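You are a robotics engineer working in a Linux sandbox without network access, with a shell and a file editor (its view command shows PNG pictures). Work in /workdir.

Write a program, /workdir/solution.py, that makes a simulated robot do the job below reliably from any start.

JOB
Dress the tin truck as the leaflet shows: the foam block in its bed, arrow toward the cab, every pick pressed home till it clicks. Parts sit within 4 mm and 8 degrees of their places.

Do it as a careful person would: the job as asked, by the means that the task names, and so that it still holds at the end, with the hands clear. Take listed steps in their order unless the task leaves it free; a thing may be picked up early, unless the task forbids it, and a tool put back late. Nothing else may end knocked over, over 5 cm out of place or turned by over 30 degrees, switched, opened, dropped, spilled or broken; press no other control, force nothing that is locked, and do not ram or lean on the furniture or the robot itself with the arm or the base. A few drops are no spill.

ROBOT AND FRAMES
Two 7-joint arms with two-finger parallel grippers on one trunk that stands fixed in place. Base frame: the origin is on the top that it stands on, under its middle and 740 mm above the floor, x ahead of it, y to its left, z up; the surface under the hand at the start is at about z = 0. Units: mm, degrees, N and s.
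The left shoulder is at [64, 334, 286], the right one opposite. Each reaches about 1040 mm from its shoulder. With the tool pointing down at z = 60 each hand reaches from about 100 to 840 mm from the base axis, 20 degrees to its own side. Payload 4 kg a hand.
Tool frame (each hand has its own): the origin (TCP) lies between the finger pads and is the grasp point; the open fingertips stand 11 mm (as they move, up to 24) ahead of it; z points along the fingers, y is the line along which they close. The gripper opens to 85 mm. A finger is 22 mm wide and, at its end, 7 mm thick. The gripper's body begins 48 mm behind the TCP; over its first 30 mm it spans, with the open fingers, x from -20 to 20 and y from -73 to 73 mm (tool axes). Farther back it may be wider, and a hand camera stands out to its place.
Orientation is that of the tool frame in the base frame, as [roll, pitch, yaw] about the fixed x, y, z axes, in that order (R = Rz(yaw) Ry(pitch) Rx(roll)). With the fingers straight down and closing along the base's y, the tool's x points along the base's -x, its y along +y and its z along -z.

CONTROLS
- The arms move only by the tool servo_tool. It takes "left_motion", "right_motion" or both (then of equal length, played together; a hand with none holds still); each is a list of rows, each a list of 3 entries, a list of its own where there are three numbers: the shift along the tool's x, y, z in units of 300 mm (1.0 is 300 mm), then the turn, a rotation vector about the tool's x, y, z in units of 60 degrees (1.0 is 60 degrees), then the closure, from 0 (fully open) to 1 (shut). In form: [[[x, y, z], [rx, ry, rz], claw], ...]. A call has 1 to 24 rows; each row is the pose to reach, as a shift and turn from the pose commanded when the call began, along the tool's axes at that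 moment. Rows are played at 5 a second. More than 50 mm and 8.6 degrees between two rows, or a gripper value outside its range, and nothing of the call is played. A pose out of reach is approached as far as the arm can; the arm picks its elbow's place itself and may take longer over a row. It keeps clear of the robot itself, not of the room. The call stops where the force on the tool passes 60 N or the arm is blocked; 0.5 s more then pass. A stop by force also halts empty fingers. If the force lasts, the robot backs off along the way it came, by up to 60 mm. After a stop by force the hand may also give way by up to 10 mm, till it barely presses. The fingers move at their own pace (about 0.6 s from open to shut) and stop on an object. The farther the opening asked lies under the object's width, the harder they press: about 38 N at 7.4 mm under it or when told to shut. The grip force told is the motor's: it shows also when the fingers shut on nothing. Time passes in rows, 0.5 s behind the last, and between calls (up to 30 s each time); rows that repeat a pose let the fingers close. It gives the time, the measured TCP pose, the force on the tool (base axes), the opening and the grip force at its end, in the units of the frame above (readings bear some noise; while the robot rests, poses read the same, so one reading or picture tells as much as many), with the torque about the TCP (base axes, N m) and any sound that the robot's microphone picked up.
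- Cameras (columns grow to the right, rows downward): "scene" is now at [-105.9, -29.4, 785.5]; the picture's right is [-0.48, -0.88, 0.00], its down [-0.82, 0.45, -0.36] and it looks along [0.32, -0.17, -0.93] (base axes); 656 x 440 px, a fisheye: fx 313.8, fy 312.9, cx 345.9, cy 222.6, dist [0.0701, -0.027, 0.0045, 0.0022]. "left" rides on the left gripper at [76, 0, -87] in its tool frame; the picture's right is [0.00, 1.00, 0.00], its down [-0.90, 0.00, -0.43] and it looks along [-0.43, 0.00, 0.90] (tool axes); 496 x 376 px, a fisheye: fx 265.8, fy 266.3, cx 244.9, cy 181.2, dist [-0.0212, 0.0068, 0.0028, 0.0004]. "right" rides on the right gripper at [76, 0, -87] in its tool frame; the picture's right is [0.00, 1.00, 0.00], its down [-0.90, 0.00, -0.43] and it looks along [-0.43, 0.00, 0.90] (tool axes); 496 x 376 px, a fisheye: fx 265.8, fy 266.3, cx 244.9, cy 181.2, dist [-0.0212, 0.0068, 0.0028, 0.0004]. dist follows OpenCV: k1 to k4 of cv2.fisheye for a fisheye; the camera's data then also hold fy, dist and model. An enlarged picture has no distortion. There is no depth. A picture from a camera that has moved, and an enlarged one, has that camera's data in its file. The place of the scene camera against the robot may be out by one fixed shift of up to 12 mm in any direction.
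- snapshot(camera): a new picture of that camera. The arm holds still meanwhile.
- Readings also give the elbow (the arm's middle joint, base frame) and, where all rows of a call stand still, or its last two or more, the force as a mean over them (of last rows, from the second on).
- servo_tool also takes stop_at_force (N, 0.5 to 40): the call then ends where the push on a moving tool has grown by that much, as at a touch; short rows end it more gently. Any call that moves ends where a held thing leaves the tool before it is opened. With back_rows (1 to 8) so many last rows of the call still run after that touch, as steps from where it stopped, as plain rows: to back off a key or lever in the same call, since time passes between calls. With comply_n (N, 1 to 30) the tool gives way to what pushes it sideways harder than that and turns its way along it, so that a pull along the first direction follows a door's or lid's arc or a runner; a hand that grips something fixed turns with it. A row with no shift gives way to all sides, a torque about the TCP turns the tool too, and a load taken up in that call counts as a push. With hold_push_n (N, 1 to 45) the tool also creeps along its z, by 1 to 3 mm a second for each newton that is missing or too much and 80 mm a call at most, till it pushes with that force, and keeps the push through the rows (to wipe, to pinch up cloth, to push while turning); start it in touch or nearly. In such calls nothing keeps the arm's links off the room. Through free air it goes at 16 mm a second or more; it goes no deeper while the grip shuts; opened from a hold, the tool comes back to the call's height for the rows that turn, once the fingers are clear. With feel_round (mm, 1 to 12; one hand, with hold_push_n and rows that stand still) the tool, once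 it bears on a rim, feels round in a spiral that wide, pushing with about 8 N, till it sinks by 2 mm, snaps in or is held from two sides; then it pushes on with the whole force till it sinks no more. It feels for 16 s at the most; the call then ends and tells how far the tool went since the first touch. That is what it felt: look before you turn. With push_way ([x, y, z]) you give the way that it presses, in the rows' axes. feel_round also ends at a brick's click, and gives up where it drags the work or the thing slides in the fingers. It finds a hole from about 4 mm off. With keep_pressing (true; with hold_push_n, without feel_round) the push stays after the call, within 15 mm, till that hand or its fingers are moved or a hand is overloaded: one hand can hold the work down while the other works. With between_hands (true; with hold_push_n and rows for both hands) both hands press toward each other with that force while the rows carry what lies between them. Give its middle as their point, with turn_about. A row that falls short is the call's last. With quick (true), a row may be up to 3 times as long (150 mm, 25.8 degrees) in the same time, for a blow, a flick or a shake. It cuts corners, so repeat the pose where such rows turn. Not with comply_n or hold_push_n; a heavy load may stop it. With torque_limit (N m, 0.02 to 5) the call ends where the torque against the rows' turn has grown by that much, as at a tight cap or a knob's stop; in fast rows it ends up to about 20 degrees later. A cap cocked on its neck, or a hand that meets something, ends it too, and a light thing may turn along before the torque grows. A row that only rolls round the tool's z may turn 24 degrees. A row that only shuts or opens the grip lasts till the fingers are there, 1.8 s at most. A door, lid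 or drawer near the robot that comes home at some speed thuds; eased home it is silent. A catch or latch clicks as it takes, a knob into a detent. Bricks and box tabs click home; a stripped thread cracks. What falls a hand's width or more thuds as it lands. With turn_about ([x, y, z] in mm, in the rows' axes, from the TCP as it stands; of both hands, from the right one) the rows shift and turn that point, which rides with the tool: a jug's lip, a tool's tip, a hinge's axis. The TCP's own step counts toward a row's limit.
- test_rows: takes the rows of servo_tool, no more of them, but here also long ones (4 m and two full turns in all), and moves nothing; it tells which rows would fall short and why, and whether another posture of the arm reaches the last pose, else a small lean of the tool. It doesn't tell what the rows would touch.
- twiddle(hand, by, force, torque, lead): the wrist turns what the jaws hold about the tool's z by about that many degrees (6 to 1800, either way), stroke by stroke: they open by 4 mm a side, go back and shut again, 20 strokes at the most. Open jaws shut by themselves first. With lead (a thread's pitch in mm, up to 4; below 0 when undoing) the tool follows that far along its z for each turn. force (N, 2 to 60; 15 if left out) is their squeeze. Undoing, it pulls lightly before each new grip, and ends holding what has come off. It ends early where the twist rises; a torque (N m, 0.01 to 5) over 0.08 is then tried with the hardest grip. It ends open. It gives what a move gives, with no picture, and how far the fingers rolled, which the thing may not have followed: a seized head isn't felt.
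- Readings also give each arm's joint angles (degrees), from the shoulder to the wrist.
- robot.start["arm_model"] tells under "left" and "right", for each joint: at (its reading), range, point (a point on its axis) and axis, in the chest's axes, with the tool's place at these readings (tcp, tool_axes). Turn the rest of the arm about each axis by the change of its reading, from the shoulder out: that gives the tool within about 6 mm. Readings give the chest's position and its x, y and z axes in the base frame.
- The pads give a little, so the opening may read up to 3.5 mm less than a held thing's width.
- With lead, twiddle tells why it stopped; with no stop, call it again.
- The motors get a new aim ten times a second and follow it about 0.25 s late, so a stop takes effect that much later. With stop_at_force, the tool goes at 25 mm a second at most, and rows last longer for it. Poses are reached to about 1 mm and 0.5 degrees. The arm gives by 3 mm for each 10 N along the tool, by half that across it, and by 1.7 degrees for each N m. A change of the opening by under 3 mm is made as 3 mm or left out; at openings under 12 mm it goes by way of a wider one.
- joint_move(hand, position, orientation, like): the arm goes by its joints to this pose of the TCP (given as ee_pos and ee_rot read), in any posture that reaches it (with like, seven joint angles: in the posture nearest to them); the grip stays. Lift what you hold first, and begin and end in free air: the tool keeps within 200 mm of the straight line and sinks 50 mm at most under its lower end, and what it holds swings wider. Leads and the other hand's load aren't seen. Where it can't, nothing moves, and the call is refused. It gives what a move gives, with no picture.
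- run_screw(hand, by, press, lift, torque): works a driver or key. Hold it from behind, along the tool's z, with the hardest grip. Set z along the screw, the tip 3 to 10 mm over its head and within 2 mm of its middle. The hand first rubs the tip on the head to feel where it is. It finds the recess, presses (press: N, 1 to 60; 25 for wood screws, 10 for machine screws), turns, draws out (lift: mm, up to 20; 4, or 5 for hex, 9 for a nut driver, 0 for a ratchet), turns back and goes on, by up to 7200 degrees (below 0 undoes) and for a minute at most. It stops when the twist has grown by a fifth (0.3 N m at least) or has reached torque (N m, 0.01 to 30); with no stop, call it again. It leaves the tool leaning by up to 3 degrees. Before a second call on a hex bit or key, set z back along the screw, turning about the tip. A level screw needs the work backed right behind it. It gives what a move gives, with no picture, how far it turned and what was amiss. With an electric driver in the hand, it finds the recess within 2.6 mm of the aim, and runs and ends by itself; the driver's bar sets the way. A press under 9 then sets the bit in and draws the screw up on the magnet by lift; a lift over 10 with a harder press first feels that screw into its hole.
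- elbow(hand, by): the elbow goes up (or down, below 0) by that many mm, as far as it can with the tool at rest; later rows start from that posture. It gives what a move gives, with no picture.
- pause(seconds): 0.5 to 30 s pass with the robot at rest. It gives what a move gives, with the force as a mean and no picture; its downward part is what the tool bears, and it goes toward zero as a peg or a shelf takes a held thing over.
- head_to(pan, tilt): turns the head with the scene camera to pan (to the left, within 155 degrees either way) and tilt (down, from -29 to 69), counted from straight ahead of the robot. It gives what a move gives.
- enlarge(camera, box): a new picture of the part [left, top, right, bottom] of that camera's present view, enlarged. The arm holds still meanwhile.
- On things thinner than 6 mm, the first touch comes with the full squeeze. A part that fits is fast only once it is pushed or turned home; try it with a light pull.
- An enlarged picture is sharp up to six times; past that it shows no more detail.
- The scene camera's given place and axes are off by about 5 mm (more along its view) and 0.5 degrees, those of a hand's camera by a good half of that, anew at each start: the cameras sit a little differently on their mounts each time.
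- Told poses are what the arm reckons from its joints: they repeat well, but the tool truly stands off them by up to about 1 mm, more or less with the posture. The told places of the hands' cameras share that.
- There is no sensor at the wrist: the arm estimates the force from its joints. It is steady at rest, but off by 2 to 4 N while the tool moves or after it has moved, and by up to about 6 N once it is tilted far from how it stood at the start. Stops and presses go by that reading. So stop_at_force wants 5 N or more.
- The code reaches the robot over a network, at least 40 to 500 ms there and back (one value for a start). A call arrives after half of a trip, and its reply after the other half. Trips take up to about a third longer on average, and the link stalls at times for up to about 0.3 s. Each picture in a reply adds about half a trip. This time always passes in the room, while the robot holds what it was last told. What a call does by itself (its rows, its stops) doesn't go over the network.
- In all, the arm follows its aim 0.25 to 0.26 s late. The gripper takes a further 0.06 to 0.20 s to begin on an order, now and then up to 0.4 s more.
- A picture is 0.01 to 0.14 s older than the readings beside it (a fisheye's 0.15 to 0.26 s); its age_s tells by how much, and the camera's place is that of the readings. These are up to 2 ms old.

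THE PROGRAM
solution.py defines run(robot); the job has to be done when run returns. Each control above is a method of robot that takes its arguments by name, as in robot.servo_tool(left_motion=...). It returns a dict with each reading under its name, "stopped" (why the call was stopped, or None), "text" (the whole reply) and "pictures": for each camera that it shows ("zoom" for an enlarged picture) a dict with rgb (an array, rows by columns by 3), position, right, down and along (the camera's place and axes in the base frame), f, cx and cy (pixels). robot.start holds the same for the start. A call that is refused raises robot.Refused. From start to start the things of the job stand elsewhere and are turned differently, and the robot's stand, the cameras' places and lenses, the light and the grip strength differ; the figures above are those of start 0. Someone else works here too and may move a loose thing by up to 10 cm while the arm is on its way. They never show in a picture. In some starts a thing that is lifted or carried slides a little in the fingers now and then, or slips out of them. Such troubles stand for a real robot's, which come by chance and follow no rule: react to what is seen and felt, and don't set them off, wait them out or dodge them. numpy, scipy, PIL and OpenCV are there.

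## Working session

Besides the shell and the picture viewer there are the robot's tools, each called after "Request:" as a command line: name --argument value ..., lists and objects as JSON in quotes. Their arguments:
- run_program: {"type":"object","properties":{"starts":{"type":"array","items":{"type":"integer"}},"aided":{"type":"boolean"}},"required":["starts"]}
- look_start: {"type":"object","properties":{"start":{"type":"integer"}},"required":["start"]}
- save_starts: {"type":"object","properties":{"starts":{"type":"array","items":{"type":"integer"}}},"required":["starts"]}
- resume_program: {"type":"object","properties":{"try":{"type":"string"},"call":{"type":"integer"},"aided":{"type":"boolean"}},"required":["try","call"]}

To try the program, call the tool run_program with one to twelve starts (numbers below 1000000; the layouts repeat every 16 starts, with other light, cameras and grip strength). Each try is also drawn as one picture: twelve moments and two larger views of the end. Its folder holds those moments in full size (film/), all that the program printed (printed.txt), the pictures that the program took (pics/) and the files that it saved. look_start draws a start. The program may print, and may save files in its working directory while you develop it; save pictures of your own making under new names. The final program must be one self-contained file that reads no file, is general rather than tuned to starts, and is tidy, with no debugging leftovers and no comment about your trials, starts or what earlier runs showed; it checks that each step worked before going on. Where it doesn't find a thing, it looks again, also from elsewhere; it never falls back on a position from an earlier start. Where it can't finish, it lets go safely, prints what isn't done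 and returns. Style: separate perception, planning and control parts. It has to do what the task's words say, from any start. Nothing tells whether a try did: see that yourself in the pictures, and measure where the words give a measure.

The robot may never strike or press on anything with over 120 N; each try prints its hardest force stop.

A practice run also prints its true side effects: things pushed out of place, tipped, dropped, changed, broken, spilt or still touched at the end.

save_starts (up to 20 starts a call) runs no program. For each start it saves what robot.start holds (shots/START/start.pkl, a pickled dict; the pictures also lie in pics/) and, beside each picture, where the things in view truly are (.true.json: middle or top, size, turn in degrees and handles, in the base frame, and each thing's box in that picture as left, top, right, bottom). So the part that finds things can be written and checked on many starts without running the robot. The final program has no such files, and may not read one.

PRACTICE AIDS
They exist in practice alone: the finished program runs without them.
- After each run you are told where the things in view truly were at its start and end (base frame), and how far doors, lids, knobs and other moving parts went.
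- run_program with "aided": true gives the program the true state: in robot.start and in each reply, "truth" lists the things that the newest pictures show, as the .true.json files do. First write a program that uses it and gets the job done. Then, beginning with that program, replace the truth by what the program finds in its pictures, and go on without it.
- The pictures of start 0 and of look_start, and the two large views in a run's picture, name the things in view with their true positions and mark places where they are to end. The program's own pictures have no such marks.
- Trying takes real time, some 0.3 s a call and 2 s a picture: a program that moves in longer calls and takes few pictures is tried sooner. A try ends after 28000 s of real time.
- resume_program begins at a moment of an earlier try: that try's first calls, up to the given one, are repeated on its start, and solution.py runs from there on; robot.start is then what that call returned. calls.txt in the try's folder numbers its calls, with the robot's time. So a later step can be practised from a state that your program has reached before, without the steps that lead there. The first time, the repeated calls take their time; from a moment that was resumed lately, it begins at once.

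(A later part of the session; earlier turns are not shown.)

```bash
cd /workdir; cat src/54_grips.py src/60_control.py src/62_moves.py
```

```text
# =============================================================================
# Planning: how to take a pick, pass it between the hands, and bring it to its hole
# =============================================================================

STAND_OFF, LIFT = 55.0, 70.0
HANDOVER_COST = 6.0
MEETING_SPOTS = np.array([(x, y, z) for x, z in ((170, 230), (200, 320), (330, 330)) for y in (-130, 0, 110)], float)


@dataclass(eq=False)
class Grip:
    """A way to hold a pick."""
    part: str             # "head" or "stem"
    tool: np.ndarray      # the tool's pose in the pick's frame
    width: float          # of what lies between the fingers
    opening: float        # of the fingers as they come
    bite: float           # how far the fingertips reach past the middle of that
    cost: float

    @property
    def release(self):
        """The opening that lets the pick go."""
        return max(self.width + 6, 14)


@dataclass(eq=False)
class Taking:
    hand: str
    grip: Grip
    departure: np.ndarray    # the shifts that bring the pick clear
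    cost: float


@dataclass(eq=False)
class Insertion:
    frame: np.ndarray        # of the pick when it is home
    short: float             # how far short of home the fingers let it go
    cost: float


def make_grip(part, height, lean, roll, width, opening, bite, cost):
    """The hand leans from the pick's axis toward its x; at a lean above zero the camera is on the tip's side."""
    tool = turn(Z, roll) @ shift(height * Z) @ turn(Y, lean) @ turn(X, 180) @ shift((bite - fingertip(width)) * Z)
    return Grip(part, tool, width, opening, bite, cost)


def spun(grip, rolls):
    return [replace(grip, tool=tool) for tool in turn(Z, rolls) @ grip.tool]


@functools.lru_cache(maxsize=None)
def planting_grips(kind):
    """Grips on the head from which the tip can be seen and guided."""
    if kind.flat:
        return [make_grip("head", kind.top - (13 if kind is SIGN else 22), lean, roll, kind.girth, 24, 9,
                          abs(lean - 10) / 25) for lean in (-30, -15, 0, 15, 30, 45) for roll in (0, 180)]
    return [make_grip("head", kind.head, lean, 0, kind.girth, kind.girth + 14, 9, abs(lean - 28) / 12)
            for lean in (18, 28, 38, 48)]


@functools.lru_cache(maxsize=None)
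def passing_grips(kind):
    """Grips, at one roll, that serve to hand a pick on."""
    grips = [make_grip("stem", height, lean, 0, 5, opening, 10,
                       abs(abs(lean) - 90) / 30 + 0.5 * (height < 0 and kind.flat) + 2 * (opening < 20))
             for height in kind.bare for lean in (-110, -90, -70, 70, 90, 110) for opening in (22, 14)]
    grips = [grip for grip in grips if ball_room(place_balls(grip.tool, hand_balls(grip.width)),
                                                 kind.balls[np.abs(kind.balls[:, 3] - 2.5) + np.abs(kind.balls[:, 0]) > 0]) > 0]
    if not kind.flat:
        grips += [make_grip("head", kind.head, lean, 0, kind.girth, kind.girth + spare, 10, 0.5 + 2 * (spare < 10))
                  for lean in (-135, -115, -90, -65, -35, 0, 65, 90, 115, 135) for spare in (14, 8)]
    return grips


def grips_on(pick):
    """All grips on a pick, among them those whose fingers close along a level line."""
    kind, up = pick.kind, pick.frame[2, :3]
    rolls = ROLLS + np.degrees(np.arctan2(up[1], up[0]))
    grips = [turned for grip in passing_grips(kind) for turned in spun(grip, rolls)]
    return grips + [turned for grip in planting_grips(kind) for turned in ([grip] if kind.flat else spun(grip, rolls))]


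def backed(tools, distances):
    """The tool poses drawn back along their fingers, as (pose, distance)."""
    return tools[..., None, :, :] @ shift(-np.outer(distances, Z))


def departures(world, pick):
    """Ways, as shifts, along which a pick comes clear: straight up, or first a stretch over the table."""
    heading = np.degrees(np.arctan2(pick.frame[1, 2], pick.frame[0, 2]))
    sides = turn(Z, heading + np.array([0, 180, 90, 270, 45, 135, 225, 315]))[:, :3, 0]
    stretches = [0 * Z] + [side * length + 1.5 * Z for length in (20, 45, 80, 120, 170) for side in sides]
    ways = np.array([np.vstack([np.linspace(0 * Z, stretch, 9), np.linspace(stretch, stretch + LIFT * Z, 7)[1:]])
                     for stretch in stretches])
    gaps = world.gaps(place_balls(shift(ways), pick.balls), 10, table=False)
    scrape = np.maximum(0, np.minimum(gaps[:, :1], 0) - gaps).max((1, 2))
    costs = 0.03 * np.linalg.norm(stretches, axis=1) + 0.4 * scrape
    return [(costs[k], ways[k]) for k in np.argsort(costs) if scrape[k] < scrape.min() + 7][:4]


def takings(world, hand, pick):
    """The ways in which a hand can take a pick from where it rests, the cheapest first."""
    found, ways, grips = [], departures(world, pick), grips_on(pick)
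    for width, opening in {(grip.width, grip.opening) for grip in grips}:
        some = np.array([grip for grip in grips if (grip.width, grip.opening) == (width, opening)])
        tools = pick.frame @ np.array([grip.tool for grip in some])
        both = place_balls(tools, np.vstack([hand_balls(width), hand_balls(opening)]))
        back = np.maximum(0, 0.6 - (both[..., 2] - both[..., 3]).min(1)) / np.maximum(-tools[:, 2, 2], 0.05)
        bites = np.array([grip.bite for grip in some]) - back
        tools = tools @ shift(-np.outer(back, Z))
        good = (bites > (1.5 if width < 10 else 7)) & (tools[:, 2, 2] < -0.15)
        some, tools, bites = some[good], tools[good], bites[good]
        good, joints = reachable(world, hand, backed(tools, [0, STAND_OFF]))
        good = good.all(1) & (effort(joints[:, 0], joints[:, 1]) < 1)
        for grip, tool, bite, ends in zip(some[good], tools[good], bites[good], joints[good]):
            room = world.room(place_balls(backed(tool, [0, 10, 22, 36, STAND_OFF]), hand_balls(opening)), 12, False).min()
            if room < 1.5:
                continue
            for toll, way in ways:
                carried = shift(way[2::2]) @ tool
                if (world.room(place_balls(carried, hand_balls(width)), 12, False).min() > 1
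                        and reachable(world, hand, carried[[3, -1]])[0].all()):
                    cost = (grip.cost + toll + 0.5 * max(0, 9 - room) + 0.6 * max(0, 6 - bite)
                            + posture_cost(ends).max() + 2 * (1 + tool[2, 2]) ** 2)
                    grip = replace(grip, tool=inverse(pick.frame) @ tool, bite=bite, cost=0.0)
                    found.append(Taking(hand, grip, way[[8, -1]], cost))
                    break
    return sorted(found, key=lambda taking: taking.cost)


def best_insertion(world, hand, kind, grip, hole, start=None):
    """The best way to bring a pick so held into the hole, or None."""
    if grip.part != "head" or grip.tool[2, 2] > -0.55:
        return None
    frames = hole @ turn(Z, np.array([0.0, 180.0]) if kind.flat else np.arange(0, 360, 7.5))
    good, joints = reachable(world, hand, shift(np.outer([-6, 90], Z)) @ (frames @ grip.tool)[:, None], 6.0)
    good = good.all(1) & (effort(joints[:, 0], joints[:, 1]) < 1)
    frames, joints, best = frames[good], joints[good], None
    for depth, toll in [(kind.foot, 0)] if kind.flat else [(21, 0), (17, 0.5), (14, 1.5), (11, 4)]:
        tools = shift((kind.foot - depth) * Z) @ frames @ grip.tool
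        coming = place_balls(shift(np.outer([0, 10, 22, 36, 55, 80], Z)) @ tools[:, None], hand_balls(grip.width))
        going = place_balls(backed(tools, [0, 10, 22, 36]), hand_balls(grip.release))
        room = world.room(np.concatenate([coming, going], 1), 10).min(1)
        costs = toll + 0.7 * np.maximum(0, 6 - room) + posture_cost(joints).max(1)
        if start is not None:
            costs += 0.2 * effort(start, joints[:, 0])
        for k in np.flatnonzero(room > 0.5):
            if best is None or costs[k] < best.cost:
                best = Insertion(frames[k], kind.foot - depth, costs[k])
    return best


def pressing_poses(kind, hole):
    """Tool poses whose fingertips rest on a round pick that is home, their costs, and the fingers' gap."""
    gap = 22 if kind in (CREAM, PINK) else 0
    leans = np.array([0.0, -8, 8])
    tools = turn(Z, ROLLS)[:, None] @ turn(Y, leans) @ turn(X, 180)
    return hole @ shift(kind.head * Z) @ tools @ shift((kind.head - kind.top - fingertip(gap)) * Z), np.abs(leans), gap


def handover_room(giver, takers):
    """The room between two hands on one pick while the second comes and the first goes, for each taker's grip."""
    tools, taker = np.array([grip.tool for grip in takers]), takers[0]
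    going = place_balls(backed(giver.tool, [0, 15, 35]), hand_balls(giver.release + 4))
    giving = np.vstack([place_balls(giver.tool, hand_balls(giver.width)), *going])
    taking = np.vstack([hand_balls(taker.width),
                        *place_balls(shift(-np.outer([0, 15, 35], Z)), hand_balls(taker.opening))])
    fingers = World(balls={"giver": giving[giving[:, 3] < 12]}).room(place_balls(tools, taking[taking[:, 3] < 12]), 12, False)
    return np.minimum(fingers, np.minimum(ball_room(place_balls(tools, taking[taking[:, 3] >= 12]), giving),
                                          ball_room(place_balls(tools, taking), giving[giving[:, 3] >= 12])))


def find_meeting(world, hand, kind, giver, taker, starts):
    """The pick's frame at which the other hand can best take it over, or None. `starts` are the arms' joints."""
    frames = shift(MEETING_SPOTS)[:, None] @ attitudes(120, 18, 360) @ shift(-kind.head * Z)
    frames = frames.reshape(-1, 4, 4)
    frames = frames[((frames @ giver.tool)[:, 2, 2] < 0.2) & ((frames @ taker.tool)[:, 2, 2] < 0.2)]
    for side, grip in ((hand, giver), (OTHER[hand], taker)):
        frames = frames[joint_room(posture(side, frames @ grip.tool)) > 10]
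    costs = 0.006 * frames[:, 2, 3]
    for side, grip in ((hand, giver), (OTHER[hand], taker)):
        joints = posture(side, frames @ grip.tool)
        costs += 0.4 * effort(starts[side], joints) + posture_cost(joints) + (frames @ grip.tool @ CAMERA_MOUNT)[:, 2, 2]
    order = np.argsort(costs)[:600]
    for part in np.array_split(frames[order], 10):
        arms, good = [], np.ones(len(part), bool)
        for side, grip in ((hand, giver), (OTHER[hand], taker)):
            tools = backed(part @ grip.tool, [0, STAND_OFF + 20])
            reach, joints = reachable(world, side, tools, 8.0, 30.0)
            hands = place_balls(tools, hand_balls(grip.opening))
            good &= reach.all(1) & (effort(joints[:, 0], joints[:, 1]) < 1) & (world.room(hands).min(1) > 35)
            arms.append((arm_balls(side, joints[:, 0])[1], hands[:, 0]))
        (links, gripper), (other_links, other_gripper) = arms
        good &= ball_room(links, np.concatenate([other_links, other_gripper], 1)) > 30
        good &= (ball_room(gripper, other_links) > 30) & (world.room(place_balls(part, kind.balls)) > 35)
        if good.any():
            return part[good.argmax()]
    return None


class Relay:
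    """Finds the chain of grips that leads from a pick's first grip to its hole."""

    def __init__(self, world, kind, hole, starts):
        self.world, self.kind, self.hole, self.starts = world, kind, hole, starts
        self.last = {}
        for hand in HANDS:
            ways = [(grip, best_insertion(world, hand, kind, grip, hole)) for grip in planting_grips(kind)]
            self.last[hand] = [replace(grip, cost=grip.cost + way.cost) for grip, way in ways if way]

    def takers(self, giver, grips, rolls):
        """Those of the grips, at their best rolls, that can take over from `giver`; the cheapest first."""
        found = []
        for grip in grips:
            turned = spun(grip, rolls)
            room = handover_room(giver, turned)
            spread = angle_between(giver.tool[:3, 2], np.array([other.tool[:3, 2] for other in turned]))
            costs = grip.cost + HANDOVER_COST + 0.4 * np.maximum(0, 12 - room) + 0.03 * np.abs(spread - 105)
            found += [replace(turned[k], cost=costs[k]) for k in np.argsort(costs + 99 * (room < 3))[:2] if room[k] >= 3]
        return sorted(found, key=lambda grip: grip.cost)

    def chains(self, hand, grip, handovers):
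        """Lists of the grips that may follow `grip` with that many handovers, with their costs."""
        if handovers == 0:
            way = best_insertion(self.world, hand, self.kind, grip, self.hole) if sees_tip(self.kind, grip) else None
            return [(way.cost, [])] if way else []
        if handovers == 1:
            rolls = np.zeros(1) if self.kind.flat else ROLLS
            return [(taker.cost, [taker]) for taker in self.takers(grip, self.last[OTHER[hand]], rolls)[:4]]
        middles = [middle for middle in passing_grips(self.kind) if middle.cost < 0.6]
        return [(middle.cost + cost, [middle, *rest]) for middle in self.takers(grip, middles, ROLLS[::2])[:4]
                for cost, rest in self.chains(OTHER[hand], middle, 1)[:2]]

    def can_meet(self, hand, grips):
        for giver, taker in zip(grips, grips[1:]):
            if find_meeting(self.world, hand, self.kind, giver, taker, self.starts) is None:
                return False
            hand = OTHER[hand]
        return True

    def best(self, options):
        """The best of some takings, and the grips that follow it."""
        best = (np.inf, None, None)
        for handovers in range(3):
            hopeful = [option for option in options if option.cost + handovers * HANDOVER_COST < best[0]]
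            chains = [(option.cost + cost, option, rest) for option in hopeful[:(40, 12, 4)[handovers]]
                      for cost, rest in self.chains(option.hand, option.grip, handovers)]
            for cost, option, rest in sorted(chains, key=lambda chain: chain[0])[:8]:
                if cost < best[0] and self.can_meet(option.hand, [option.grip, *rest]):
                    best = (cost, option, rest)
        if best[1] is None:
            raise Setback(f"no way to bring the {self.kind.name} to its hole")
        return best


def sees_tip(kind, grip):
    """Whether a grip leaves the stem in the view of the hand's own camera."""
    eye = (grip.tool @ CAMERA_MOUNT)[:3, 3]
    return kind.flat or angle_between(eye - kind.head * Z, Z) > 50
# =============================================================================
# Control: the arms, the grippers and the cameras
# =============================================================================

class Arms:
    """Moves the robot and keeps its latest readings."""

    ROW_MM, ROW_DEGREES, ROWS_PER_CALL = 46.0, 8.0, 20

    def __init__(self, robot):
        self.robot, self.reading, self.sounds = robot, dict(robot.start), []
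        self.claw = {hand: 0.0 for hand in HANDS}
        self.load = {hand: np.zeros((0, 4)) for hand in HANDS}    # what each hand carries, as balls
        self.cameras = {hand: Camera(hand) for hand in HANDS}
        self.lenses = {hand: Picture(robot.start["pictures"][hand], self.cameras[hand], None) for hand in HANDS}
        self.mounts = {hand: inverse(self.tool(hand)) @ self.lenses[hand].told for hand in HANDS}

    def call(self, control, **arguments):
        try:
            reply = getattr(self.robot, control)(**arguments)
        except self.robot.Refused as refusal:
            raise Setback(f"{control} was refused: {refusal}") from refusal
        self.reading.update(reply)
        if reply.get("heard"):
            self.sounds.append(str(reply["heard"]))
        return reply

    def has_heard(self, sound):
        return any(sound in heard for heard in self.sounds)

    def tool(self, hand):
        rotation = Rotation.from_euler("xyz", self.reading[hand + "_ee_rot"], degrees=True)
        return pose(rotation.as_matrix(), self.reading[hand + "_ee_pos"])

    def joints(self, hand):
        return np.array(self.reading[hand + "_joint angles"], float)

    def plain_joints(self, hand):
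        """The elbow-up posture that the arm's present one stands for."""
        plain, true = posture(hand, self.tool(hand)), self.joints(hand)
        plain[4:] += 360 * np.round((true[4:] - plain[4:]) / 360)
        return plain

    def gap(self, hand):
        return float(self.reading[hand + "_finger_gap"])

    def force(self, hand):
        return np.array(self.reading[hand + "_wrist_force"], float)

    def balls(self, hand):
        """The gripper and its load, in the tool frame."""
        return np.vstack([hand_balls(round(self.gap(hand))), self.load[hand]])

    def body(self, hand, loaded=True):
        """The arm and its gripper, in the base frame."""
        gripper = self.balls(hand) if loaded else hand_balls(round(self.gap(hand)))
        return np.vstack([arm_balls(hand, self.joints(hand))[1], place_balls(self.tool(hand), gripper)])

    def eye(self, hand):
        return (self.tool(hand) @ self.mounts[hand])[:3, 3]

    def play(self, hand, tools, **options):
        """One row for each tool pose. Tells whether the call was stopped."""
        steps = inverse(self.tool(hand)) @ np.asarray(tools)
        turns = Rotation.from_matrix(steps[:, :3, :3]).as_rotvec(degrees=True)
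        rows = [[(step[:3, 3] / 300).tolist(), (vector / 60).tolist(), self.claw[hand]]
                for step, vector in zip(steps, turns)]
        return bool(self.call("servo_tool", **{hand + "_motion": rows}, **options)["stopped"])

    def follow(self, hand, way, row_mm=ROW_MM, **options):
        """Follow closely spaced tool poses. Tells whether the move was stopped."""
        distance, angle = apart(way[:-1], way[1:])
        progress = np.append(0, np.cumsum(np.maximum(distance / row_mm, angle / self.ROW_DEGREES)))
        marks = np.linspace(0, progress[-1], int(progress[-1] * 1.08) + 2)[1:]
        rows = way[np.minimum(np.searchsorted(progress, marks), len(way) - 1)]
        rows[-1] = way[-1]
        for part in np.array_split(rows, -(-len(rows) // self.ROWS_PER_CALL)):
            if self.play(hand, part, **options):
                return True
            distance, angle = apart(self.tool(hand), part[-1])
            if distance > 12 or angle > 4:
                return True
        return False

    def slide(self, hand, *goals, row_mm=30.0, **options):
        """Go in straight lines through the poses. Tells whether the move was stopped."""
        corners = [self.tool(hand), *goals]
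        way = np.vstack([between(a, b, np.linspace(0, 1, 400)) for a, b in zip(corners, corners[1:])])
        return self.follow(hand, way, row_mm, **options)

    def travel(self, world, hand, goal, row_mm=ROW_MM):
        """Go to a tool pose by a free way."""
        for _ in range(3):
            way = plan_route(world, hand, self.plain_joints(hand), posture(hand, goal), self.balls(hand))
            self.follow(hand, way, row_mm)
            if abs(swivel_of(hand, self.joints(hand))) > 20:
                self.call("elbow", hand=hand, by=200)
            distance, angle = apart(self.tool(hand), goal)
            if distance < 5 and angle < 2:
                return
        raise NoWay(f"the {hand} arm did not get to its goal")

    def unwind(self, hand):
        """High above the table, bring an arm that has rolled its upper link over back to the plain posture."""
        if abs(self.joints(hand)[2]) > 45 and self.tool(hand)[2, 3] > 330:
            with contextlib.suppress(Setback):
                self.call("joint_move", hand=hand, position=list(self.reading[hand + "_ee_pos"]),
                          orientation=list(self.reading[hand + "_ee_rot"]),
                          like=posture(hand, self.tool(hand)).tolist())

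    def set_gap(self, hand, gap):
        """Drive the fingers to a gap; tells the gap at which they stop."""
        claw = float(np.clip(1 - gap / FULL_GAP, 0, 1))
        if claw != self.claw[hand]:
            self.claw[hand] = claw
            self.play(hand, [self.tool(hand)] * 2)
        return self.gap(hand)

    def picture(self, hand, box=None):
        """A picture from a hand's camera, or an enlarged part of it."""
        if box is None:
            data = self.call("snapshot", camera=hand)["pictures"][hand]
        else:
            data = self.call("enlarge", camera=hand, box=[int(round(edge)) for edge in box])["pictures"]["zoom"]
        return Picture(data, self.cameras[hand], np.vstack([self.body(side, loaded=False) for side in HANDS]))

    def close_up(self, hand, points, margin):
        """An enlarged picture of some points and a margin round them."""
        lens = self.lenses[hand]
        corners = np.reshape(points, (-1, 1, 3)) + margin * np.vstack([np.eye(3), -np.eye(3)])
        pixels = np.clip(lens.project(corners.reshape(-1, 3), self.tool(hand) @ self.mounts[hand]), 0, lens.size)
        half = np.clip(np.ptp(pixels, axis=0).max(), 60, lens.size.min()) / 2
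        middle = np.clip((pixels.min(0) + pixels.max(0)) / 2, half, lens.size - half)
        return self.picture(hand, [*(middle - half), *(middle + half)])
class Pilot:
    """Moves the two arms through the scene, out of each other's way."""

    def __init__(self, arms, scene):
        self.arms, self.scene = arms, scene

    def world(self, hand):
        """What a hand must keep clear of, the other arm included."""
        return self.scene.world().plus(other=self.arms.body(OTHER[hand]))

    def choose(self, hand, tools, costs, world=None, **options):
        world = self.scene.world() if world is None else world
        return best_pose(world, hand, self.arms.plain_joints(hand), tools, costs, self.arms.balls(hand), **options)

    def park(self, hand):
        tools = shift(PARKING[hand]) @ frame_along(-directions_round([0, 20], 90), 0 * Z)[:, None] @ turn(Z, ROLLS)
        if np.linalg.norm(self.arms.tool(hand)[:3, 3] - PARKING[hand]) > 10:
            goal, _ = self.choose(hand, tools, 0.0, self.world(hand))
            if goal is None:
                raise NoWay(f"no room to park the {hand} arm")
            self.arms.travel(self.world(hand), hand, goal)
        self.arms.unwind(hand)

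    def sweep(self, hand, tools):
        """The arm, the gripper and its load at some tool poses, as balls."""
        links = arm_balls(hand, posture(hand, tools))[1]
        return np.concatenate([links, place_balls(tools, self.arms.balls(hand))], 1).reshape(-1, 4)

    def crowds(self, hand, tools):
        return ball_room(self.sweep(hand, tools), self.arms.body(OTHER[hand])) < 40

    def go(self, hand, goal, later=(), **options):
        """Bring a hand to a pose; the other arm is parked if it is in the way there or at the `later` poses."""
        if not self.crowds(hand, np.array([goal, *later])):
            with contextlib.suppress(NoWay):
                return self.arms.travel(self.world(hand), hand, goal, **options)
        try:
            self.park(OTHER[hand])
        except NoWay:
            self.park(hand)
            self.park(OTHER[hand])
        self.arms.travel(self.world(hand), hand, goal, **options)

    def face(self, spot, eyes, costs, hands=HANDS):
        """Bring the camera that can do it best to one of the eyes, looking at `spot`; tells its hand."""
        tools, costs = looking_poses(spot, eyes), np.reshape(costs, (len(eyes), -1))
        for _ in range(3):
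            choices = {hand: self.choose(hand, tools, costs, spot=spot) for hand in hands}
            choices = [(cost + 7 * self.crowds(hand, goal[None]), hand, goal)
                       for hand, (goal, cost) in choices.items() if goal is not None]
            if not choices:
                break
            _, hand, goal = min(choices, key=lambda choice: choice[0])
            try:
                self.go(hand, goal)
            except NoWay:
                costs = np.where(apart(tools, goal)[1] < 45, np.inf, costs)
                continue
            if ball_room(sight_balls(self.arms.eye(hand), spot), self.arms.body(OTHER[hand])) < 0:
                self.park(OTHER[hand])
            return hand
        raise NoWay("no place to look from")
```

```bash
cd /workdir; cat src/70_looking.py src/72_foam.py src/80_job.py
```

```text
# =============================================================================
# The job: looking
# =============================================================================

ROUGH, FINE = 2.5, 0.7    # how far a camera may be off before and after its calibration


class Lookout:
    """Takes the pictures that keep the scene up to date."""

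    def __init__(self, arms, scene, pilot):
        self.arms, self.scene, self.pilot = arms, scene, pilot

    def overview(self, spot, hands=HANDS, leans=(0, 10, 20, 30)):
        """A whole and an enlarged picture from high above a spot."""
        eyes = eyes_round(spot, leans, [SURVEY_HEIGHT])
        hand = self.pilot.face(spot, eyes, 0.2 * angle_between(eyes - spot, Z), hands)
        return [self.arms.picture(hand), self.arms.picture(hand, SURVEY_BOX)]

    def survey(self):
        """Find the large things, looking again from elsewhere while some are missing; gives the pictures."""
        pictures = []
        for offset in (0 * Z, np.array([-70.0, 90, 0])):
            for hand, x, y in SURVEY:
                with contextlib.suppress(Setback):
                    pictures += self.overview(np.array([x, y, 0]) + offset, [hand])
                    self.arms.unwind(hand)
            for camera in self.arms.cameras.values():
                own = [picture for picture in pictures if picture.camera is camera and picture.lens is None]
                camera.grey = table_grey(own) if own else camera.grey
            missing = self.scene.read_survey(pictures)
            if not missing:
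                break
        if "truck" in missing or "foam" in missing:
            raise Setback("not found: " + ", ".join(missing))
        return pictures

    def foam_picture(self, hand, margin=22.0):
        return self.arms.close_up(hand, place(self.scene.frames["foam"], HOLES), margin)

    def look_at_foam(self, hands=HANDS):
        """Locate the foam by its rings from above; gives the hand, the picture and the rings."""
        earlier = []
        for _ in range(3):
            spot = place(self.scene.frames["foam"], 95 * Z)
            eyes = eyes_round(spot, (0, 12, 24), (240, 320))
            hand = self.pilot.face(spot, eyes, 0.15 * angle_between(eyes - spot, Z) + 6 * sameness(spot, eyes, earlier, 20), hands)
            picture = self.foam_picture(hand, 35)
            found = locate_foam(picture, self.scene.frames["foam"], self.scene.free_holes())
            if found:
                self.scene.move_foam(found[0])
                return hand, picture, found[1]
            earlier.append(picture.eye)
            rough = find_foam(self.overview(spot * (1, 1, 0), [hand]))
            if rough is not None and not self.scene.home:
                self.scene.frames["foam"] = shift(self.scene.frames["foam"][2, 3] * Z) @ rough
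        raise Setback("the foam's holes are not in sight")

    def calibrate(self, hands):
        """Calibrate the camera of one of the hands on the foam; tells which."""
        hand, *first = self.look_at_foam(hands)
        sightings, turns = [tuple(first)], [self.arms.tool(hand)]
        while len(sightings) < 4 and len(turns) < 7:
            foam = self.scene.frames["foam"]
            spot = place(foam, 95 * Z)
            eyes = eyes_round(spot, (15, 30, 42), (220, 300))
            turned = np.min([apart(looking_poses(spot, eyes), tool)[1] for tool in turns], 0)
            costs = (12 * hidden_share(self.scene.world(), eyes, place(foam, HOLES + Z))
                     + 6 * sameness(spot, eyes, [picture.eye for picture, _ in sightings], 50))
            self.pilot.face(spot, eyes, costs[:, None] + 0.1 * np.maximum(0, 75 - turned), [hand])
            turns.append(self.arms.tool(hand))
            picture = self.foam_picture(hand)
            rings = find_rings(picture, foam, 10)
            if len(rings) >= 6 and fit_foam(picture, rings, foam)[1] < 0.3:
                sightings.append((picture, rings))
        foam, miss = calibrate(sightings, self.scene.frames["foam"])
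        if miss > 1.5:
            self.arms.cameras[hand].mount = np.eye(4)
            raise Setback("the views of the foam disagree")
        self.scene.move_foam(foam)
        return hand

    def look_at_bed(self, hand):
        """Measure the truck's frame by the rim of its bed."""
        for _ in range(3):
            truck, pictures = self.scene.frames["truck"], []
            spot = place(truck, BED_FLOOR * (1, 1, 0) + BED_RIM["height"] * Z)
            for side in (-1, 1):
                eyes = eyes_round(spot, (0, 10, 20), (230,))
                wanted = place(truck, (-15, 70 * side, 220)) + spot - truck[:3, 3]
                self.pilot.face(spot, eyes, 0.05 * np.linalg.norm(eyes - wanted, axis=1), [hand])
                pictures.append(self.arms.close_up(hand, spot + 80 * directions_round([90], 90), 45))
            truck, match = fit_truck(pictures, truck)
            if match > 0.06:
                self.scene.frames["truck"] = truck
                return
            truck = find_truck(sum((self.overview(spot * (1, 1, 0) + y * Y) for y in (0, 200)), []), self.scene.table)
            self.scene.frames["truck"] = self.scene.frames["truck"] if truck is None else truck
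        raise Setback("the truck's bed is not in sight")

    def hideouts(self):
        """Spots at which picks escape the view from above, each with the way from which to look and its lean."""
        frames, spots = self.scene.frames, []
        for name, height, places in (("square rack", 90, [(0, 0, 0, 1), (0, 0, 1, -1)]),
                                     ("truck", 20, [(-217, 0, -1, 0), (217, 0, 1, 0)]),
                                     ("long rack", 80, [(-110, 0, -1, 1), (110, 0, 1, 1)]),
                                     ("truck", 20, [(x, 90 * side, 0, side) for side in (-1, 1) for x in (-110, 110)])):
            spots += [(place(frames[name], (x, y, height)), frames[name][:3, :3] @ unit((dx, dy, 0)))
                      for x, y, dx, dy in places if name in frames]
        return spots

    def look_aslant(self, spot, side):
        eyes = eyes_round(spot, (35, 45, 55), (330, 420), 15)
        wanted = spot + 330 * unit(side + Z)
        costs = 0.08 * angle_between(eyes - spot, wanted - spot) + 8 * hidden_share(self.scene.fixtures(), eyes, spot[None])
        return self.arms.close_up(self.pilot.face(spot, eyes, costs), spot, 150)

    def search(self, kinds, pictures=(), near=None):
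        """Look for picks until the kinds are all found: near a spot, from above, and then from the sides."""
        pictures, doubtful = list(pictures), []
        above = [np.array([x, y, 0.0]) for _, x, y in SURVEY] if not pictures else []
        if near is not None:
            above = [near * (1, 1, 0), *sorted(above, key=lambda spot: np.linalg.norm(spot - near))]
        looks = [(None, None)] * bool(pictures) + [(spot, None) for spot in above] + self.hideouts()
        for spot, side in looks:
            wanted, showing = [kind for kind in self.scene.missing() if kind in kinds], pictures
            if not wanted:
                return
            if spot is not None:
                try:
                    fresh = self.overview(spot) if side is None else [self.look_aslant(spot, side)]
                except NoWay:
                    continue
                showing, pictures = fresh + clearest(pictures, spot, 3), pictures + fresh
            found = self.scene.find(wanted, showing, ROUGH)
            self.scene.loose += [pick for pick in found if pick.score > SURE]
            doubtful += [pick for pick in found if pick.score <= SURE]
        for pick in distinct(doubtful, self.scene.loose):
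            if pick.kind in self.scene.missing():
                self.scene.loose.append(pick)

    def examine(self, pick):
        """Measure a loose pick from several sides; gives it anew, with the pictures."""
        kind, pictures, hands, best = pick.kind, [], HANDS, pick
        for count in range(1, 6):
            eyes = eyes_round(best.middle, (0, 20, 35, 50, 62), (230, 350))
            costs = pick_view_costs(self.scene.world(pick), best, eyes, [picture.eye for picture in pictures])
            hands = [self.pilot.face(best.middle, eyes, costs, hands)]
            pictures.append(self.arms.close_up(hands[0], place(best.frame, [kind.tip, kind.top * Z]), 50))
            if count == 1:
                continue
            fits = [resting_pick(kind, best.frame, pictures, self.scene.fixtures(), FINE)]
            if fits[0].score < CLEAR:
                fits += self.scene.find([kind], pictures, FINE, pick)
            fit = max(fits, key=lambda fit: fit.score)
            best = fit if fit.score > LIKELY else best
            if fit.score > (CLEAR if count < 3 else SURE) and fit.spread < 2.5 or fit.score < UNSEEN:
                break
        self.scene.loose.remove(pick)
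        if fit.score < LIKELY + 0.04:
            raise Lost(f"the {kind.name} is not where it was seen", pick.middle)
        fit.frame = shift(max(0, (fit.balls[:, 3] - fit.balls[:, 2]).max()) * Z) @ fit.frame
        self.scene.loose.append(fit)
        return fit, pictures

    def pick_picture(self, hand, pick, margin=28.0):
        return self.arms.close_up(hand, place(pick.frame, [pick.kind.tip, pick.kind.top * Z]), margin)

    def follow_foam(self, hand):
        """Correct the foam's frame by the rings that a hand's camera sees from where it is."""
        foam, picture = self.scene.frames["foam"], self.foam_picture(hand, 15)
        for reach in (5, 13):
            rings = find_rings(picture, foam, reach, self.scene.free_holes())
            if rings:
                foam, miss = fit_foam(picture, rings, foam, (4, 4, 0.3, 0.1, 0.1, 0.6))
                if miss < 0.5:
                    self.scene.move_foam(foam)
                    return True
        return False
# =============================================================================
# The job: the foam block
# =============================================================================

RIDGE_GRIPS = shift(112 * Z) @ turn(Z, np.array([0.0, 180.0])) @ turn(X, 180)
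RIDGE_WIDTH, RIDGE_OPENING, RIDGE_SQUEEZE = 38, 62, 22
FOAM_BALLS = np.vstack([grid(np.linspace(-66, 66, 7), np.linspace(-38.5, 38.5, 4), [15, 42, 70], [15]),
                        grid(np.linspace(-24, 66, 5), [0], [95], [18])])


class Loader:
    """Puts the foam into the truck's bed."""

    def __init__(self, arms, scene, pilot, lookout):
        self.arms, self.scene, self.pilot, self.lookout = arms, scene, pilot, lookout

    def bed(self):
        return self.scene.frames["truck"] @ shift(BED_FLOOR)

    def in_bed(self):
        distance, angle = apart(self.scene.frames["foam"], self.bed())
        return distance < 4 and angle < 4

    def choose_grip(self, hand):
        world, start = self.scene.world().without("foam"), self.arms.plain_joints(hand)
        ends = np.array([self.scene.frames["foam"], self.bed()])
        tools = backed(ends @ RIDGE_GRIPS[:, None], [0, 60, 130])
        good, joints = reachable(world, hand, tools)
        room = world.room(place_balls(tools, hand_balls(RIDGE_OPENING))).min((1, 2))
        costs = (effort(start, joints[:, 0, 2]) + effort(joints[:, 0, 2], joints[:, 1, 2]) + np.maximum(0, 15 - room)
                 + np.where(good.all((1, 2)) & (room > 1), 0, np.inf))
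        if not np.isfinite(costs.min()):
            raise NoWay("no way to carry the foam")
        return RIDGE_GRIPS[costs.argmin()]

    def foam_in_view(self, hand, foam, reach):
        """The foam's frame as the hand's camera sees it from near by, or None."""
        width = min(1.0, self.arms.gap(hand) / RIDGE_WIDTH)
        picture = self.arms.close_up(hand, place(squashed(foam, width), HOLES), 20)
        rings = find_rings(picture, squashed(foam, width), reach)
        if len(rings) < 4:
            return None
        foam, miss = fit_foam(picture, rings, foam, (20, 20, 5, 2, 10, 5), width)
        return foam if miss < 0.8 else None

    def take(self, hand):
        """Lift the foam by its ridge; gives the tool's pose in the foam's frame."""
        arms, grip = self.arms, self.choose_grip(hand)
        arms.set_gap(hand, RIDGE_OPENING)
        self.pilot.go(hand, self.scene.frames["foam"] @ grip @ shift(-70 * Z))
        foam = self.foam_in_view(hand, self.scene.frames["foam"], 10)
        if foam is None:
            raise Setback("the foam is not where it was seen")
        if arms.slide(hand, foam @ grip @ shift(-40 * Z)) or arms.slide(hand, foam @ grip, stop_at_force=12):
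            arms.slide(hand, foam @ grip @ shift(-70 * Z))
            raise Setback("the hand met something over the foam")
        grip = inverse(foam) @ arms.tool(hand)
        if not RIDGE_SQUEEZE + 1 < arms.set_gap(hand, RIDGE_SQUEEZE) < RIDGE_WIDTH + 3:
            self.let_go(hand)
            raise Setback("the fingers missed the foam's ridge")
        del self.scene.frames["foam"]
        arms.load[hand] = place_balls(inverse(grip), FOAM_BALLS)
        arms.slide(hand, shift(50 * Z) @ arms.tool(hand), row_mm=12)
        return grip

    def let_go(self, hand):
        self.arms.set_gap(hand, RIDGE_OPENING)
        self.arms.load[hand] = np.zeros((0, 4))
        self.arms.slide(hand, shift(70 * Z) @ self.arms.tool(hand))

    def measure_grip(self, hand, grip):
        tool = self.arms.tool(hand)
        foam = self.foam_in_view(hand, tool @ inverse(grip), 12) if self.arms.gap(hand) > RIDGE_SQUEEZE + 1 else None
        if foam is None:
            raise Setback("the foam has slipped")
        return inverse(foam) @ tool

    def lower(self, hand, grip):
        """Lower the foam into the bed, feeling for the rim."""
        arms, bed = self.arms, self.bed()
        self.pilot.go(hand, bed @ shift((-25, 0, 105)) @ grip, row_mm=30)
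        for aside in (0 * X, -2 * X, 2 * X, -3 * Y, 3 * Y):
            grip = self.measure_grip(hand, grip)
            arms.slide(hand, bed @ shift(aside - 4 * X + 100 * Z) @ grip, bed @ shift(aside + 88 * Z) @ grip, row_mm=10)
            if not arms.slide(hand, bed @ shift(aside + 66 * Z) @ grip, row_mm=2, stop_at_force=7):
                arms.slide(hand, bed @ shift(8 * Z) @ grip, row_mm=5, stop_at_force=12)
                arms.slide(hand, bed @ shift(-3 * Z) @ grip, row_mm=2, stop_at_force=7)
                if (arms.tool(hand) @ inverse(grip))[2, 3] < bed[2, 3] + 12:
                    return
            arms.slide(hand, bed @ shift(aside + 100 * Z) @ grip, row_mm=10)
        raise Setback("the foam does not go into the bed")

    def load(self, hand):
        """One go at it. If that fails, the foam is set down where it was taken."""
        origin = self.scene.frames["foam"]
        grip = self.take(hand)
        try:
            self.lower(hand, grip)
        except Setback:
            if self.arms.gap(hand) > RIDGE_SQUEEZE + 1:
                self.pilot.go(hand, shift(50 * Z) @ origin @ grip, row_mm=30)
                self.arms.slide(hand, shift(-3 * Z) @ origin @ grip, stop_at_force=7)
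            raise
        finally:
            self.scene.frames["foam"] = self.arms.tool(hand) @ inverse(grip)
            self.let_go(hand)
# =============================================================================
# The job
# =============================================================================

def attempt(step, tries):
    """Do a step, again after each setback; tells whether it worked in the end."""
    for _ in range(tries):
        try:
            step()
            return True
        except Setback as setback:
            print("setback:", setback)
    return False


class Job:
    def __init__(self, robot):
        self.arms, self.scene = Arms(robot), Scene()
        self.pilot = Pilot(self.arms, self.scene)
        self.lookout = Lookout(self.arms, self.scene, self.pilot)
        self.loader = Loader(self.arms, self.scene, self.pilot, self.lookout)
        self.planter = Planter(self.arms, self.scene, self.pilot, self.lookout)
        self.carrier = None

    def look_round(self):
        pictures = self.lookout.survey()
        self.carrier = self.lookout.calibrate(HANDS)
        foam = self.scene.frames["foam"]
        self.scene.read_survey(pictures)
        self.scene.frames["foam"] = foam
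        self.lookout.search(self.scene.missing(), pictures)

    def load_foam(self):
        self.lookout.look_at_bed(self.carrier)
        self.lookout.look_at_foam([self.carrier])
        if not self.loader.in_bed():
            self.loader.load(self.carrier)
            self.lookout.look_at_foam([self.carrier])
        if not self.loader.in_bed():
            raise Setback("the foam does not sit right in the bed")
        self.scene.loaded = True

    def plant(self, index):
        try:
            self.planter.plant(index)
        except Lost as loss:
            print("setback:", loss)
            if self.planter.hand is not None:
                self.planter.let_go()
            self.lookout.search([LEAFLET[index][0]], near=loss.spot)
            raise Setback("looked for it anew") from loss

    def do(self):
        if attempt(self.look_round, 2) and attempt(self.load_foam, 4):
            attempt(lambda: self.lookout.calibrate([OTHER[self.carrier]]), 2)
            for index in range(len(LEAFLET)):
                attempt(functools.partial(self.plant, index), 6)
        for hand in HANDS:
            attempt(functools.partial(self.pilot.park, hand), 2)


def run(robot):
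    Job(robot).do()
```

```bash
cd /workdir; cat src/74_planting.py src/46_scene.py
```

```text
# =============================================================================
# The job: the picks
# =============================================================================

FEELING_OFFSETS = [(0, 0), (2.5, 0), (-2.5, 0), (0, 2.5), (0, -2.5)]


class Planter:
    """Takes picks and presses them into the foam."""

    def __init__(self, arms, scene, pilot, lookout):
        self.arms, self.scene, self.pilot, self.lookout = arms, scene, pilot, lookout
        self.hand = self.kind = self.grip = None    # of the pick that is being carried
        self.failed = []                            # tool poses at which taking a pick went wrong

    def held(self):
        return Pick(self.kind, self.arms.tool(self.hand) @ inverse(self.grip.tool))

    def hold(self, hand, kind, grip):
        self.hand, self.kind, self.grip = hand, kind, grip
        self.arms.load[hand] = place_balls(inverse(grip.tool), kind.balls)

    def drop_hold(self):
        self.arms.load[self.hand] = np.zeros((0, 4))
        self.hand = self.kind = self.grip = None

    def has(self, hand, grip):
        """Whether the fingers' gap fits the grip."""
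        return grip.width - 4.5 < self.arms.gap(hand) < grip.width + 5

    def pinch(self, hand, grip):
        self.arms.set_gap(hand, grip.width - 8)
        return self.has(hand, grip)

    def relay(self, kind, index, spared=None):
        starts = {hand: self.arms.plain_joints(hand) for hand in HANDS}
        return Relay(self.scene.world(spared), kind, self.scene.hole(index), starts)

    def take(self, pick, index):
        """Take up a loose pick in a grip that leads to its hole."""
        arms, kind = self.arms, pick.kind
        pick, pictures = self.lookout.examine(pick)
        options = [option for hand in HANDS for option in takings(self.scene.world(pick), hand, pick)]
        for option in options:
            tool = pick.frame @ option.grip.tool
            option.cost += 5 * sum(np.dot(apart(tool, bad), (1, 0.6)) < 15 for bad in self.failed)
        _, taking, _ = self.relay(kind, index, pick).best(sorted(options, key=lambda option: option.cost))
        hand, grip, tool = taking.hand, taking.grip, pick.frame @ taking.grip.tool
        self.failed.append(tool)
        arms.set_gap(hand, grip.opening)
        self.pilot.go(hand, tool @ shift(-STAND_OFF * Z), [tool, shift(taking.departure[-1]) @ tool])
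        tool = self.aim_again(hand, pick, grip, pictures)
        stopped = arms.slide(hand, tool @ shift(-40 * Z), tool @ shift(-25 * Z), row_mm=15)
        stopped = stopped or arms.slide(hand, tool, row_mm=4, stop_at_force=8)
        if stopped and apart(arms.tool(hand), tool)[0] > 4 or not self.pinch(hand, grip):
            arms.set_gap(hand, grip.opening)
            arms.slide(hand, tool @ shift(-STAND_OFF * Z))
            raise Setback(f"the fingers missed the {kind.name}")
        self.scene.loose.remove(pick)
        self.hold(hand, kind, replace(grip, tool=inverse(pick.frame) @ arms.tool(hand)))
        arms.slide(hand, *(shift(taking.departure) @ arms.tool(hand)), row_mm=5, stop_at_force=15)

    def aim_again(self, hand, pick, grip, pictures):
        """From just before a pick, check that it is still there and correct the aim."""
        picture, screens = self.lookout.pick_picture(hand, pick), self.scene.fixtures()
        fit = fit_pick(pick.kind, pick.frame, [*pictures, picture], screens, [1.5] * len(pictures) + [0.3],
                       reaches=(4, 2, 1.5, 1))
        view = (picture, fit.frame, in_view(pick.kind, fit.frame, picture, screens))
        if pick_score(pick.kind, [view]) < UNSEEN - 0.04 or np.linalg.norm(fit.head - pick.head) > 8:
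            self.scene.loose.remove(pick)
            raise Lost(f"the {pick.kind.name} has been moved", pick.middle)
        between_fingers = place(grip.tool, (fingertip(grip.width) - grip.bite) * Z)
        correction = place(fit.frame, between_fingers) - place(pick.frame, between_fingers)
        tool = pick.frame @ grip.tool
        balls = place_balls(tool, hand_balls(grip.width))
        correction[2] = max(correction[2], 0.6 - (balls[:, 2] - balls[:, 3]).min()) if grip.bite > 8 else 0
        pick.frame = fit.frame
        return shift(correction) @ tool

    def measure(self):
        """Measure the pick in the hand with both hands' cameras, from where they are."""
        hand, kind, guess = self.hand, self.kind, self.held()
        if not self.has(hand, self.grip):
            raise Lost(f"the {kind.name} has slipped out of the fingers", guess.middle)
        pictures = [self.lookout.pick_picture(side, guess) for side in (hand, OTHER[hand])]
        handle = self.arms.tool(hand) @ shift((fingertip(self.grip.width) - self.grip.bite) * Z)

        def fitted(frame):
            return fit_pick(kind, frame, pictures, self.scene.fixtures(), (0.2, 1.0), handle, (8, 2, 8, 15, 20, 15))

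        fit = fitted(guess.frame)
        if fit.score < CLEAR:
            swings = handle @ turn(Y, np.arange(-60, 61, 4.0))[:, None] @ shift(grid([-8, 0, 8], [0], [-8, 0, 8]))
            frames = (swings @ inverse(handle) @ guess.frame).reshape(-1, 4, 4)
            fit = max(fit, fitted(frames[rough_scores(kind, frames, pictures).argmax()]), key=lambda fit: fit.score)
        if fit.score < LIKELY:
            if kind.flat and self.grip.part == "head":
                raise Lost(f"the {kind.name} is not to be seen in the hand", guess.middle)
            raise Setback(f"the {kind.name} is hard to make out in the hand")
        self.hold(hand, kind, replace(self.grip, tool=inverse(fit.frame) @ self.arms.tool(hand)))
        return fit

    def hand_over(self, taker):
        """Pass the pick to the other hand, which takes it with the grip `taker`."""
        arms, hand, other = self.arms, self.hand, OTHER[self.hand]
        starts = {side: arms.plain_joints(side) for side in HANDS}
        frame = find_meeting(self.scene.world(), hand, self.kind, self.grip, taker, starts)
        if frame is None:
            raise NoWay("no place to pass the pick on")
        arms.set_gap(other, taker.opening)
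        self.pilot.go(hand, frame @ self.grip.tool)
        arms.travel(self.pilot.world(other), other, frame @ taker.tool @ shift(-(STAND_OFF + 10) * Z))
        fit = self.measure()
        tool = fit.frame @ taker.tool
        if handover_room(self.grip, [taker])[0] < 1 or not reachable(self.scene.world(), other, tool[None], 2.0)[0][0]:
            raise Setback("the pick sits in the hand otherwise than planned")
        stopped = arms.slide(other, tool @ shift(-45 * Z), tool @ shift(-25 * Z), row_mm=15)
        stopped = stopped or arms.slide(other, tool, row_mm=5, stop_at_force=8)
        if stopped or not self.pinch(other, taker):
            arms.set_gap(other, taker.opening)
            arms.slide(other, tool @ shift(-STAND_OFF * Z))
            raise Setback("the second hand missed the pick")
        kind, opening = self.kind, self.grip.release + 4
        self.drop_hold()
        self.hold(other, kind, replace(taker, tool=inverse(fit.frame) @ arms.tool(other)))
        arms.set_gap(hand, opening)
        arms.slide(hand, arms.tool(hand) @ shift(-(STAND_OFF + 10) * Z), row_mm=15)

    def insertion(self, index):
        way = best_insertion(self.scene.world(), self.hand, self.kind, self.grip, self.scene.hole(index),
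                             self.arms.plain_joints(self.hand))
        if way is None:
            raise NoWay("the grip does not suit the hole")
        return way

    def show(self, index):
        """Hold the pick near its hole as it will go in, and measure both."""
        arms, hand, other, scene = self.arms, self.hand, OTHER[self.hand], self.scene
        frame = self.insertion(index).frame
        goal, _ = self.pilot.choose(hand, *showing_poses(scene.world(), scene.table, self.kind, self.grip, frame), margin=12)
        if goal is None:
            raise NoWay("no room over the hole")
        self.pilot.go(hand, goal, [frame @ self.grip.tool])
        pick = self.held()
        needed = self.pilot.sweep(hand, between(goal, frame @ self.grip.tool, (0, 0.5, 1)))
        eyes = eyes_round(pick.middle, (40, 55, 68, 80), (220, 330), 20)
        stems = place(pick.frame, np.outer([-self.kind.foot, -self.kind.foot / 2, 0], Z))
        costs = (pick_view_costs(scene.world().plus(holder=arms.body(hand, loaded=False)), pick, eyes, [arms.eye(hand)])
                 + backdrop_costs(scene.world(), scene.table, self.kind, eyes, stems))
        view, _ = self.pilot.choose(other, looking_poses(pick.middle, eyes), costs[:, None],
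                                    scene.world().plus(holder=needed), margin=40, spot=pick.middle)
        if view is None:
            raise NoWay("no place from which to see the pick in the hand")
        arms.travel(self.pilot.world(other), other, view)
        self.lookout.follow_foam(hand)
        self.measure()

    def insert(self, index):
        """Feel the stem into its hole; gives the insertion."""
        arms, hand, kind, way = self.arms, self.hand, self.kind, self.insertion(index)

        def tool(depth, aside=(0, 0)):
            return way.frame @ shift((*aside, kind.foot - depth)) @ self.grip.tool

        self.pilot.go(hand, tool(-50), [tool(kind.foot)])
        arms.slide(hand, tool(-12), row_mm=12)
        for aside in FEELING_OFFSETS:
            arms.slide(hand, tool(-4, aside), row_mm=4)
            if not arms.slide(hand, tool(9, aside), row_mm=0.8, stop_at_force=5):
                arms.slide(hand, tool(min(kind.foot - way.short, kind.foot - 7), aside), row_mm=2, stop_at_force=8)
                return way
            if not self.has(hand, self.grip):
                break
            arms.slide(hand, tool(-7, aside), row_mm=6)
        arms.slide(hand, tool(-50), row_mm=15)
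        raise Setback(f"the {kind.name} missed its hole")

    def let_go(self):
        hand, release = self.hand, self.grip.release
        self.drop_hold()
        self.arms.set_gap(hand, release)
        self.arms.slide(hand, self.arms.tool(hand) @ shift(-45 * Z), row_mm=12)

    def push_home(self, hand, home):
        """Push down to the tool pose `home` and beyond it, harder each time, until the pick clicks."""
        arms, rest = self.arms, self.arms.force(hand)
        for beyond in (2.5, 4.5, 6.5, 9, 12):
            stopped = arms.slide(hand, shift(-beyond * Z) @ home, row_mm=2, stop_at_force=25)
            if arms.has_heard("snap") or stopped or (arms.force(hand) - rest)[2] > 24:
                break
        return arms.has_heard("snap")

    def press(self, kind, index, short):
        """Press on the head of a round pick that stands in its hole."""
        tools, costs, gap = pressing_poses(kind, self.scene.hole(index))
        world, choices = self.scene.world(), []
        for hand in HANDS:
            goal, cost = best_pose(world, hand, self.arms.plain_joints(hand), tools, costs, hand_balls(gap), 3)
            choices.append((cost, hand, goal))
        _, hand, home = min(choices, key=lambda choice: choice[0])
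        if home is None:
            raise NoWay(f"no room to press the {kind.name}")
        self.pilot.go(hand, shift(50 * Z) @ home, [home])
        self.arms.set_gap(hand, gap)
        self.arms.slide(hand, shift((max(short, 8) + 4) * Z) @ home, row_mm=12)
        clicked = self.push_home(hand, home)
        self.arms.slide(hand, shift(50 * Z) @ home)
        return clicked

    def plant(self, index):
        """One go at a hole, from whatever state the last one left."""
        kind = LEAFLET[index][0]
        if self.hand is None:
            self.take(self.choose_pick(kind), index)
        for _ in range(4):
            _, _, following = self.relay(kind, index).best([Taking(self.hand, self.grip, None, 0.0)])
            if not following:
                break
            self.hand_over(following[0])
        self.show(index)
        self.arms.sounds.clear()
        way = self.insert(index)
        standing = Pick(kind, shift(max(way.short, 5) * Z) @ way.frame)
        clicked = kind.flat and self.push_home(self.hand, way.frame @ self.grip.tool)
        self.let_go()
        self.scene.loose.append(standing)
        if not (clicked or not kind.flat and self.press_standing(standing, index, way.short)):
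            raise Setback(f"the {kind.name} did not click")
        self.scene.loose.remove(standing)
        self.scene.home[index] = kind

    def press_standing(self, standing, index, short):
        self.scene.loose.remove(standing)
        try:
            return self.press(standing.kind, index, short)
        finally:
            self.scene.loose.append(standing)

    def choose_pick(self, kind):
        if not any(pick.kind is kind for pick in self.scene.loose):
            self.lookout.search([kind])
        picks = [pick for pick in self.scene.loose if pick.kind is kind]
        if not picks:
            raise Setback(f"no {kind.name} is to be found")
        return max(picks, key=lambda pick: pick.score)
# =============================================================================
# Perception: what is known about the table
# =============================================================================

BOXES = {"truck": TRUCK_BOXES, "easel": EASEL_BOXES, "foam": FOAM_BOXES,
         **{name: boxes for name, (boxes, _) in RACKS.items()}}
UNSURVEYED = np.array([(-300, 800, -1100, 400, 0, 270.0)])


class Scene:
    """The frames of the large things, the loose picks, and the picks that are home."""

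    def __init__(self):
        self.table, self.frames, self.loose, self.home, self.loaded = None, {}, [], {}, False

    def read_survey(self, pictures):
        """Find the large things; gives the names of those that are still missing."""
        self.table = find_table(pictures)
        found = {"truck": find_truck(pictures, self.table), "foam": find_foam(pictures), "easel": find_easel(pictures),
                 **{name: find_rack(pictures, boxes[0]) for name, (boxes, _) in RACKS.items()}}
        self.frames.update({name: frame for name, frame in found.items() if frame is not None})
        return [name for name in BOXES if name not in self.frames]

    def move_foam(self, foam):
        """Note a new place of the foam; the truck and the picks in the foam go with it."""
        if self.loaded:
            moved = foam @ inverse(self.frames["foam"]) @ self.frames["truck"]
            self.frames["truck"] = upright(*moved[:2, 3], yaw_of(moved))
        self.frames["foam"] = foam

    def hole(self, index):
        return self.frames["foam"] @ shift(HOLES[index])

    def free_holes(self):
        return [index for index in range(len(HOLES)) if index not in self.home]

    def missing(self):
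        """The kinds of the picks that are neither home nor known to lie about."""
        kinds = [LEAFLET[index][0] for index in self.free_holes()]
        for pick in self.loose:
            if pick.kind in kinds:
                kinds.remove(pick.kind)
        return kinds

    def fixtures(self):
        """Everything but the arms and the loose picks."""
        boxes = {name: (frame, BOXES[name]) for name, frame in self.frames.items()}
        balls = {"mast": HEAD_MAST, **{hand + " column": column_balls(hand) for hand in HANDS},
                 **{f"home {index}": place_balls(self.hole(index), kind.balls) for index, kind in self.home.items()}}
        return World(boxes if self.table is not None else {"unsurveyed": (np.eye(4), UNSURVEYED)}, balls)

    def world(self, spared=None):
        loose = {f"loose {k}": pick.balls for k, pick in enumerate(self.loose) if pick is not spared}
        return self.fixtures().plus(**loose)

    def seats(self):
        """The frames of all holes in which a loose pick may stand."""
        racks = [self.frames[name] @ shift(hole) for name, (_, holes) in RACKS.items() if name in self.frames
                 for hole in holes]
        return racks + [self.hole(index) @ shift(5 * Z) for index in self.free_holes() if self.loaded]

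    def plausible(self, point):
        """Whether a part of a loose pick can be there."""
        return (over_table(self.table, *point[:2], -45)
                and self.fixtures().without(*RACKS).room(np.array([[*point, 0]]), table=False) > -3)

    def find(self, kinds, pictures, drift, spared=None):
        known = [pick for pick in self.loose if pick is not spared]
        return find_picks(kinds, pictures, self.fixtures(), self.seats(), self.plausible, drift, known)
```

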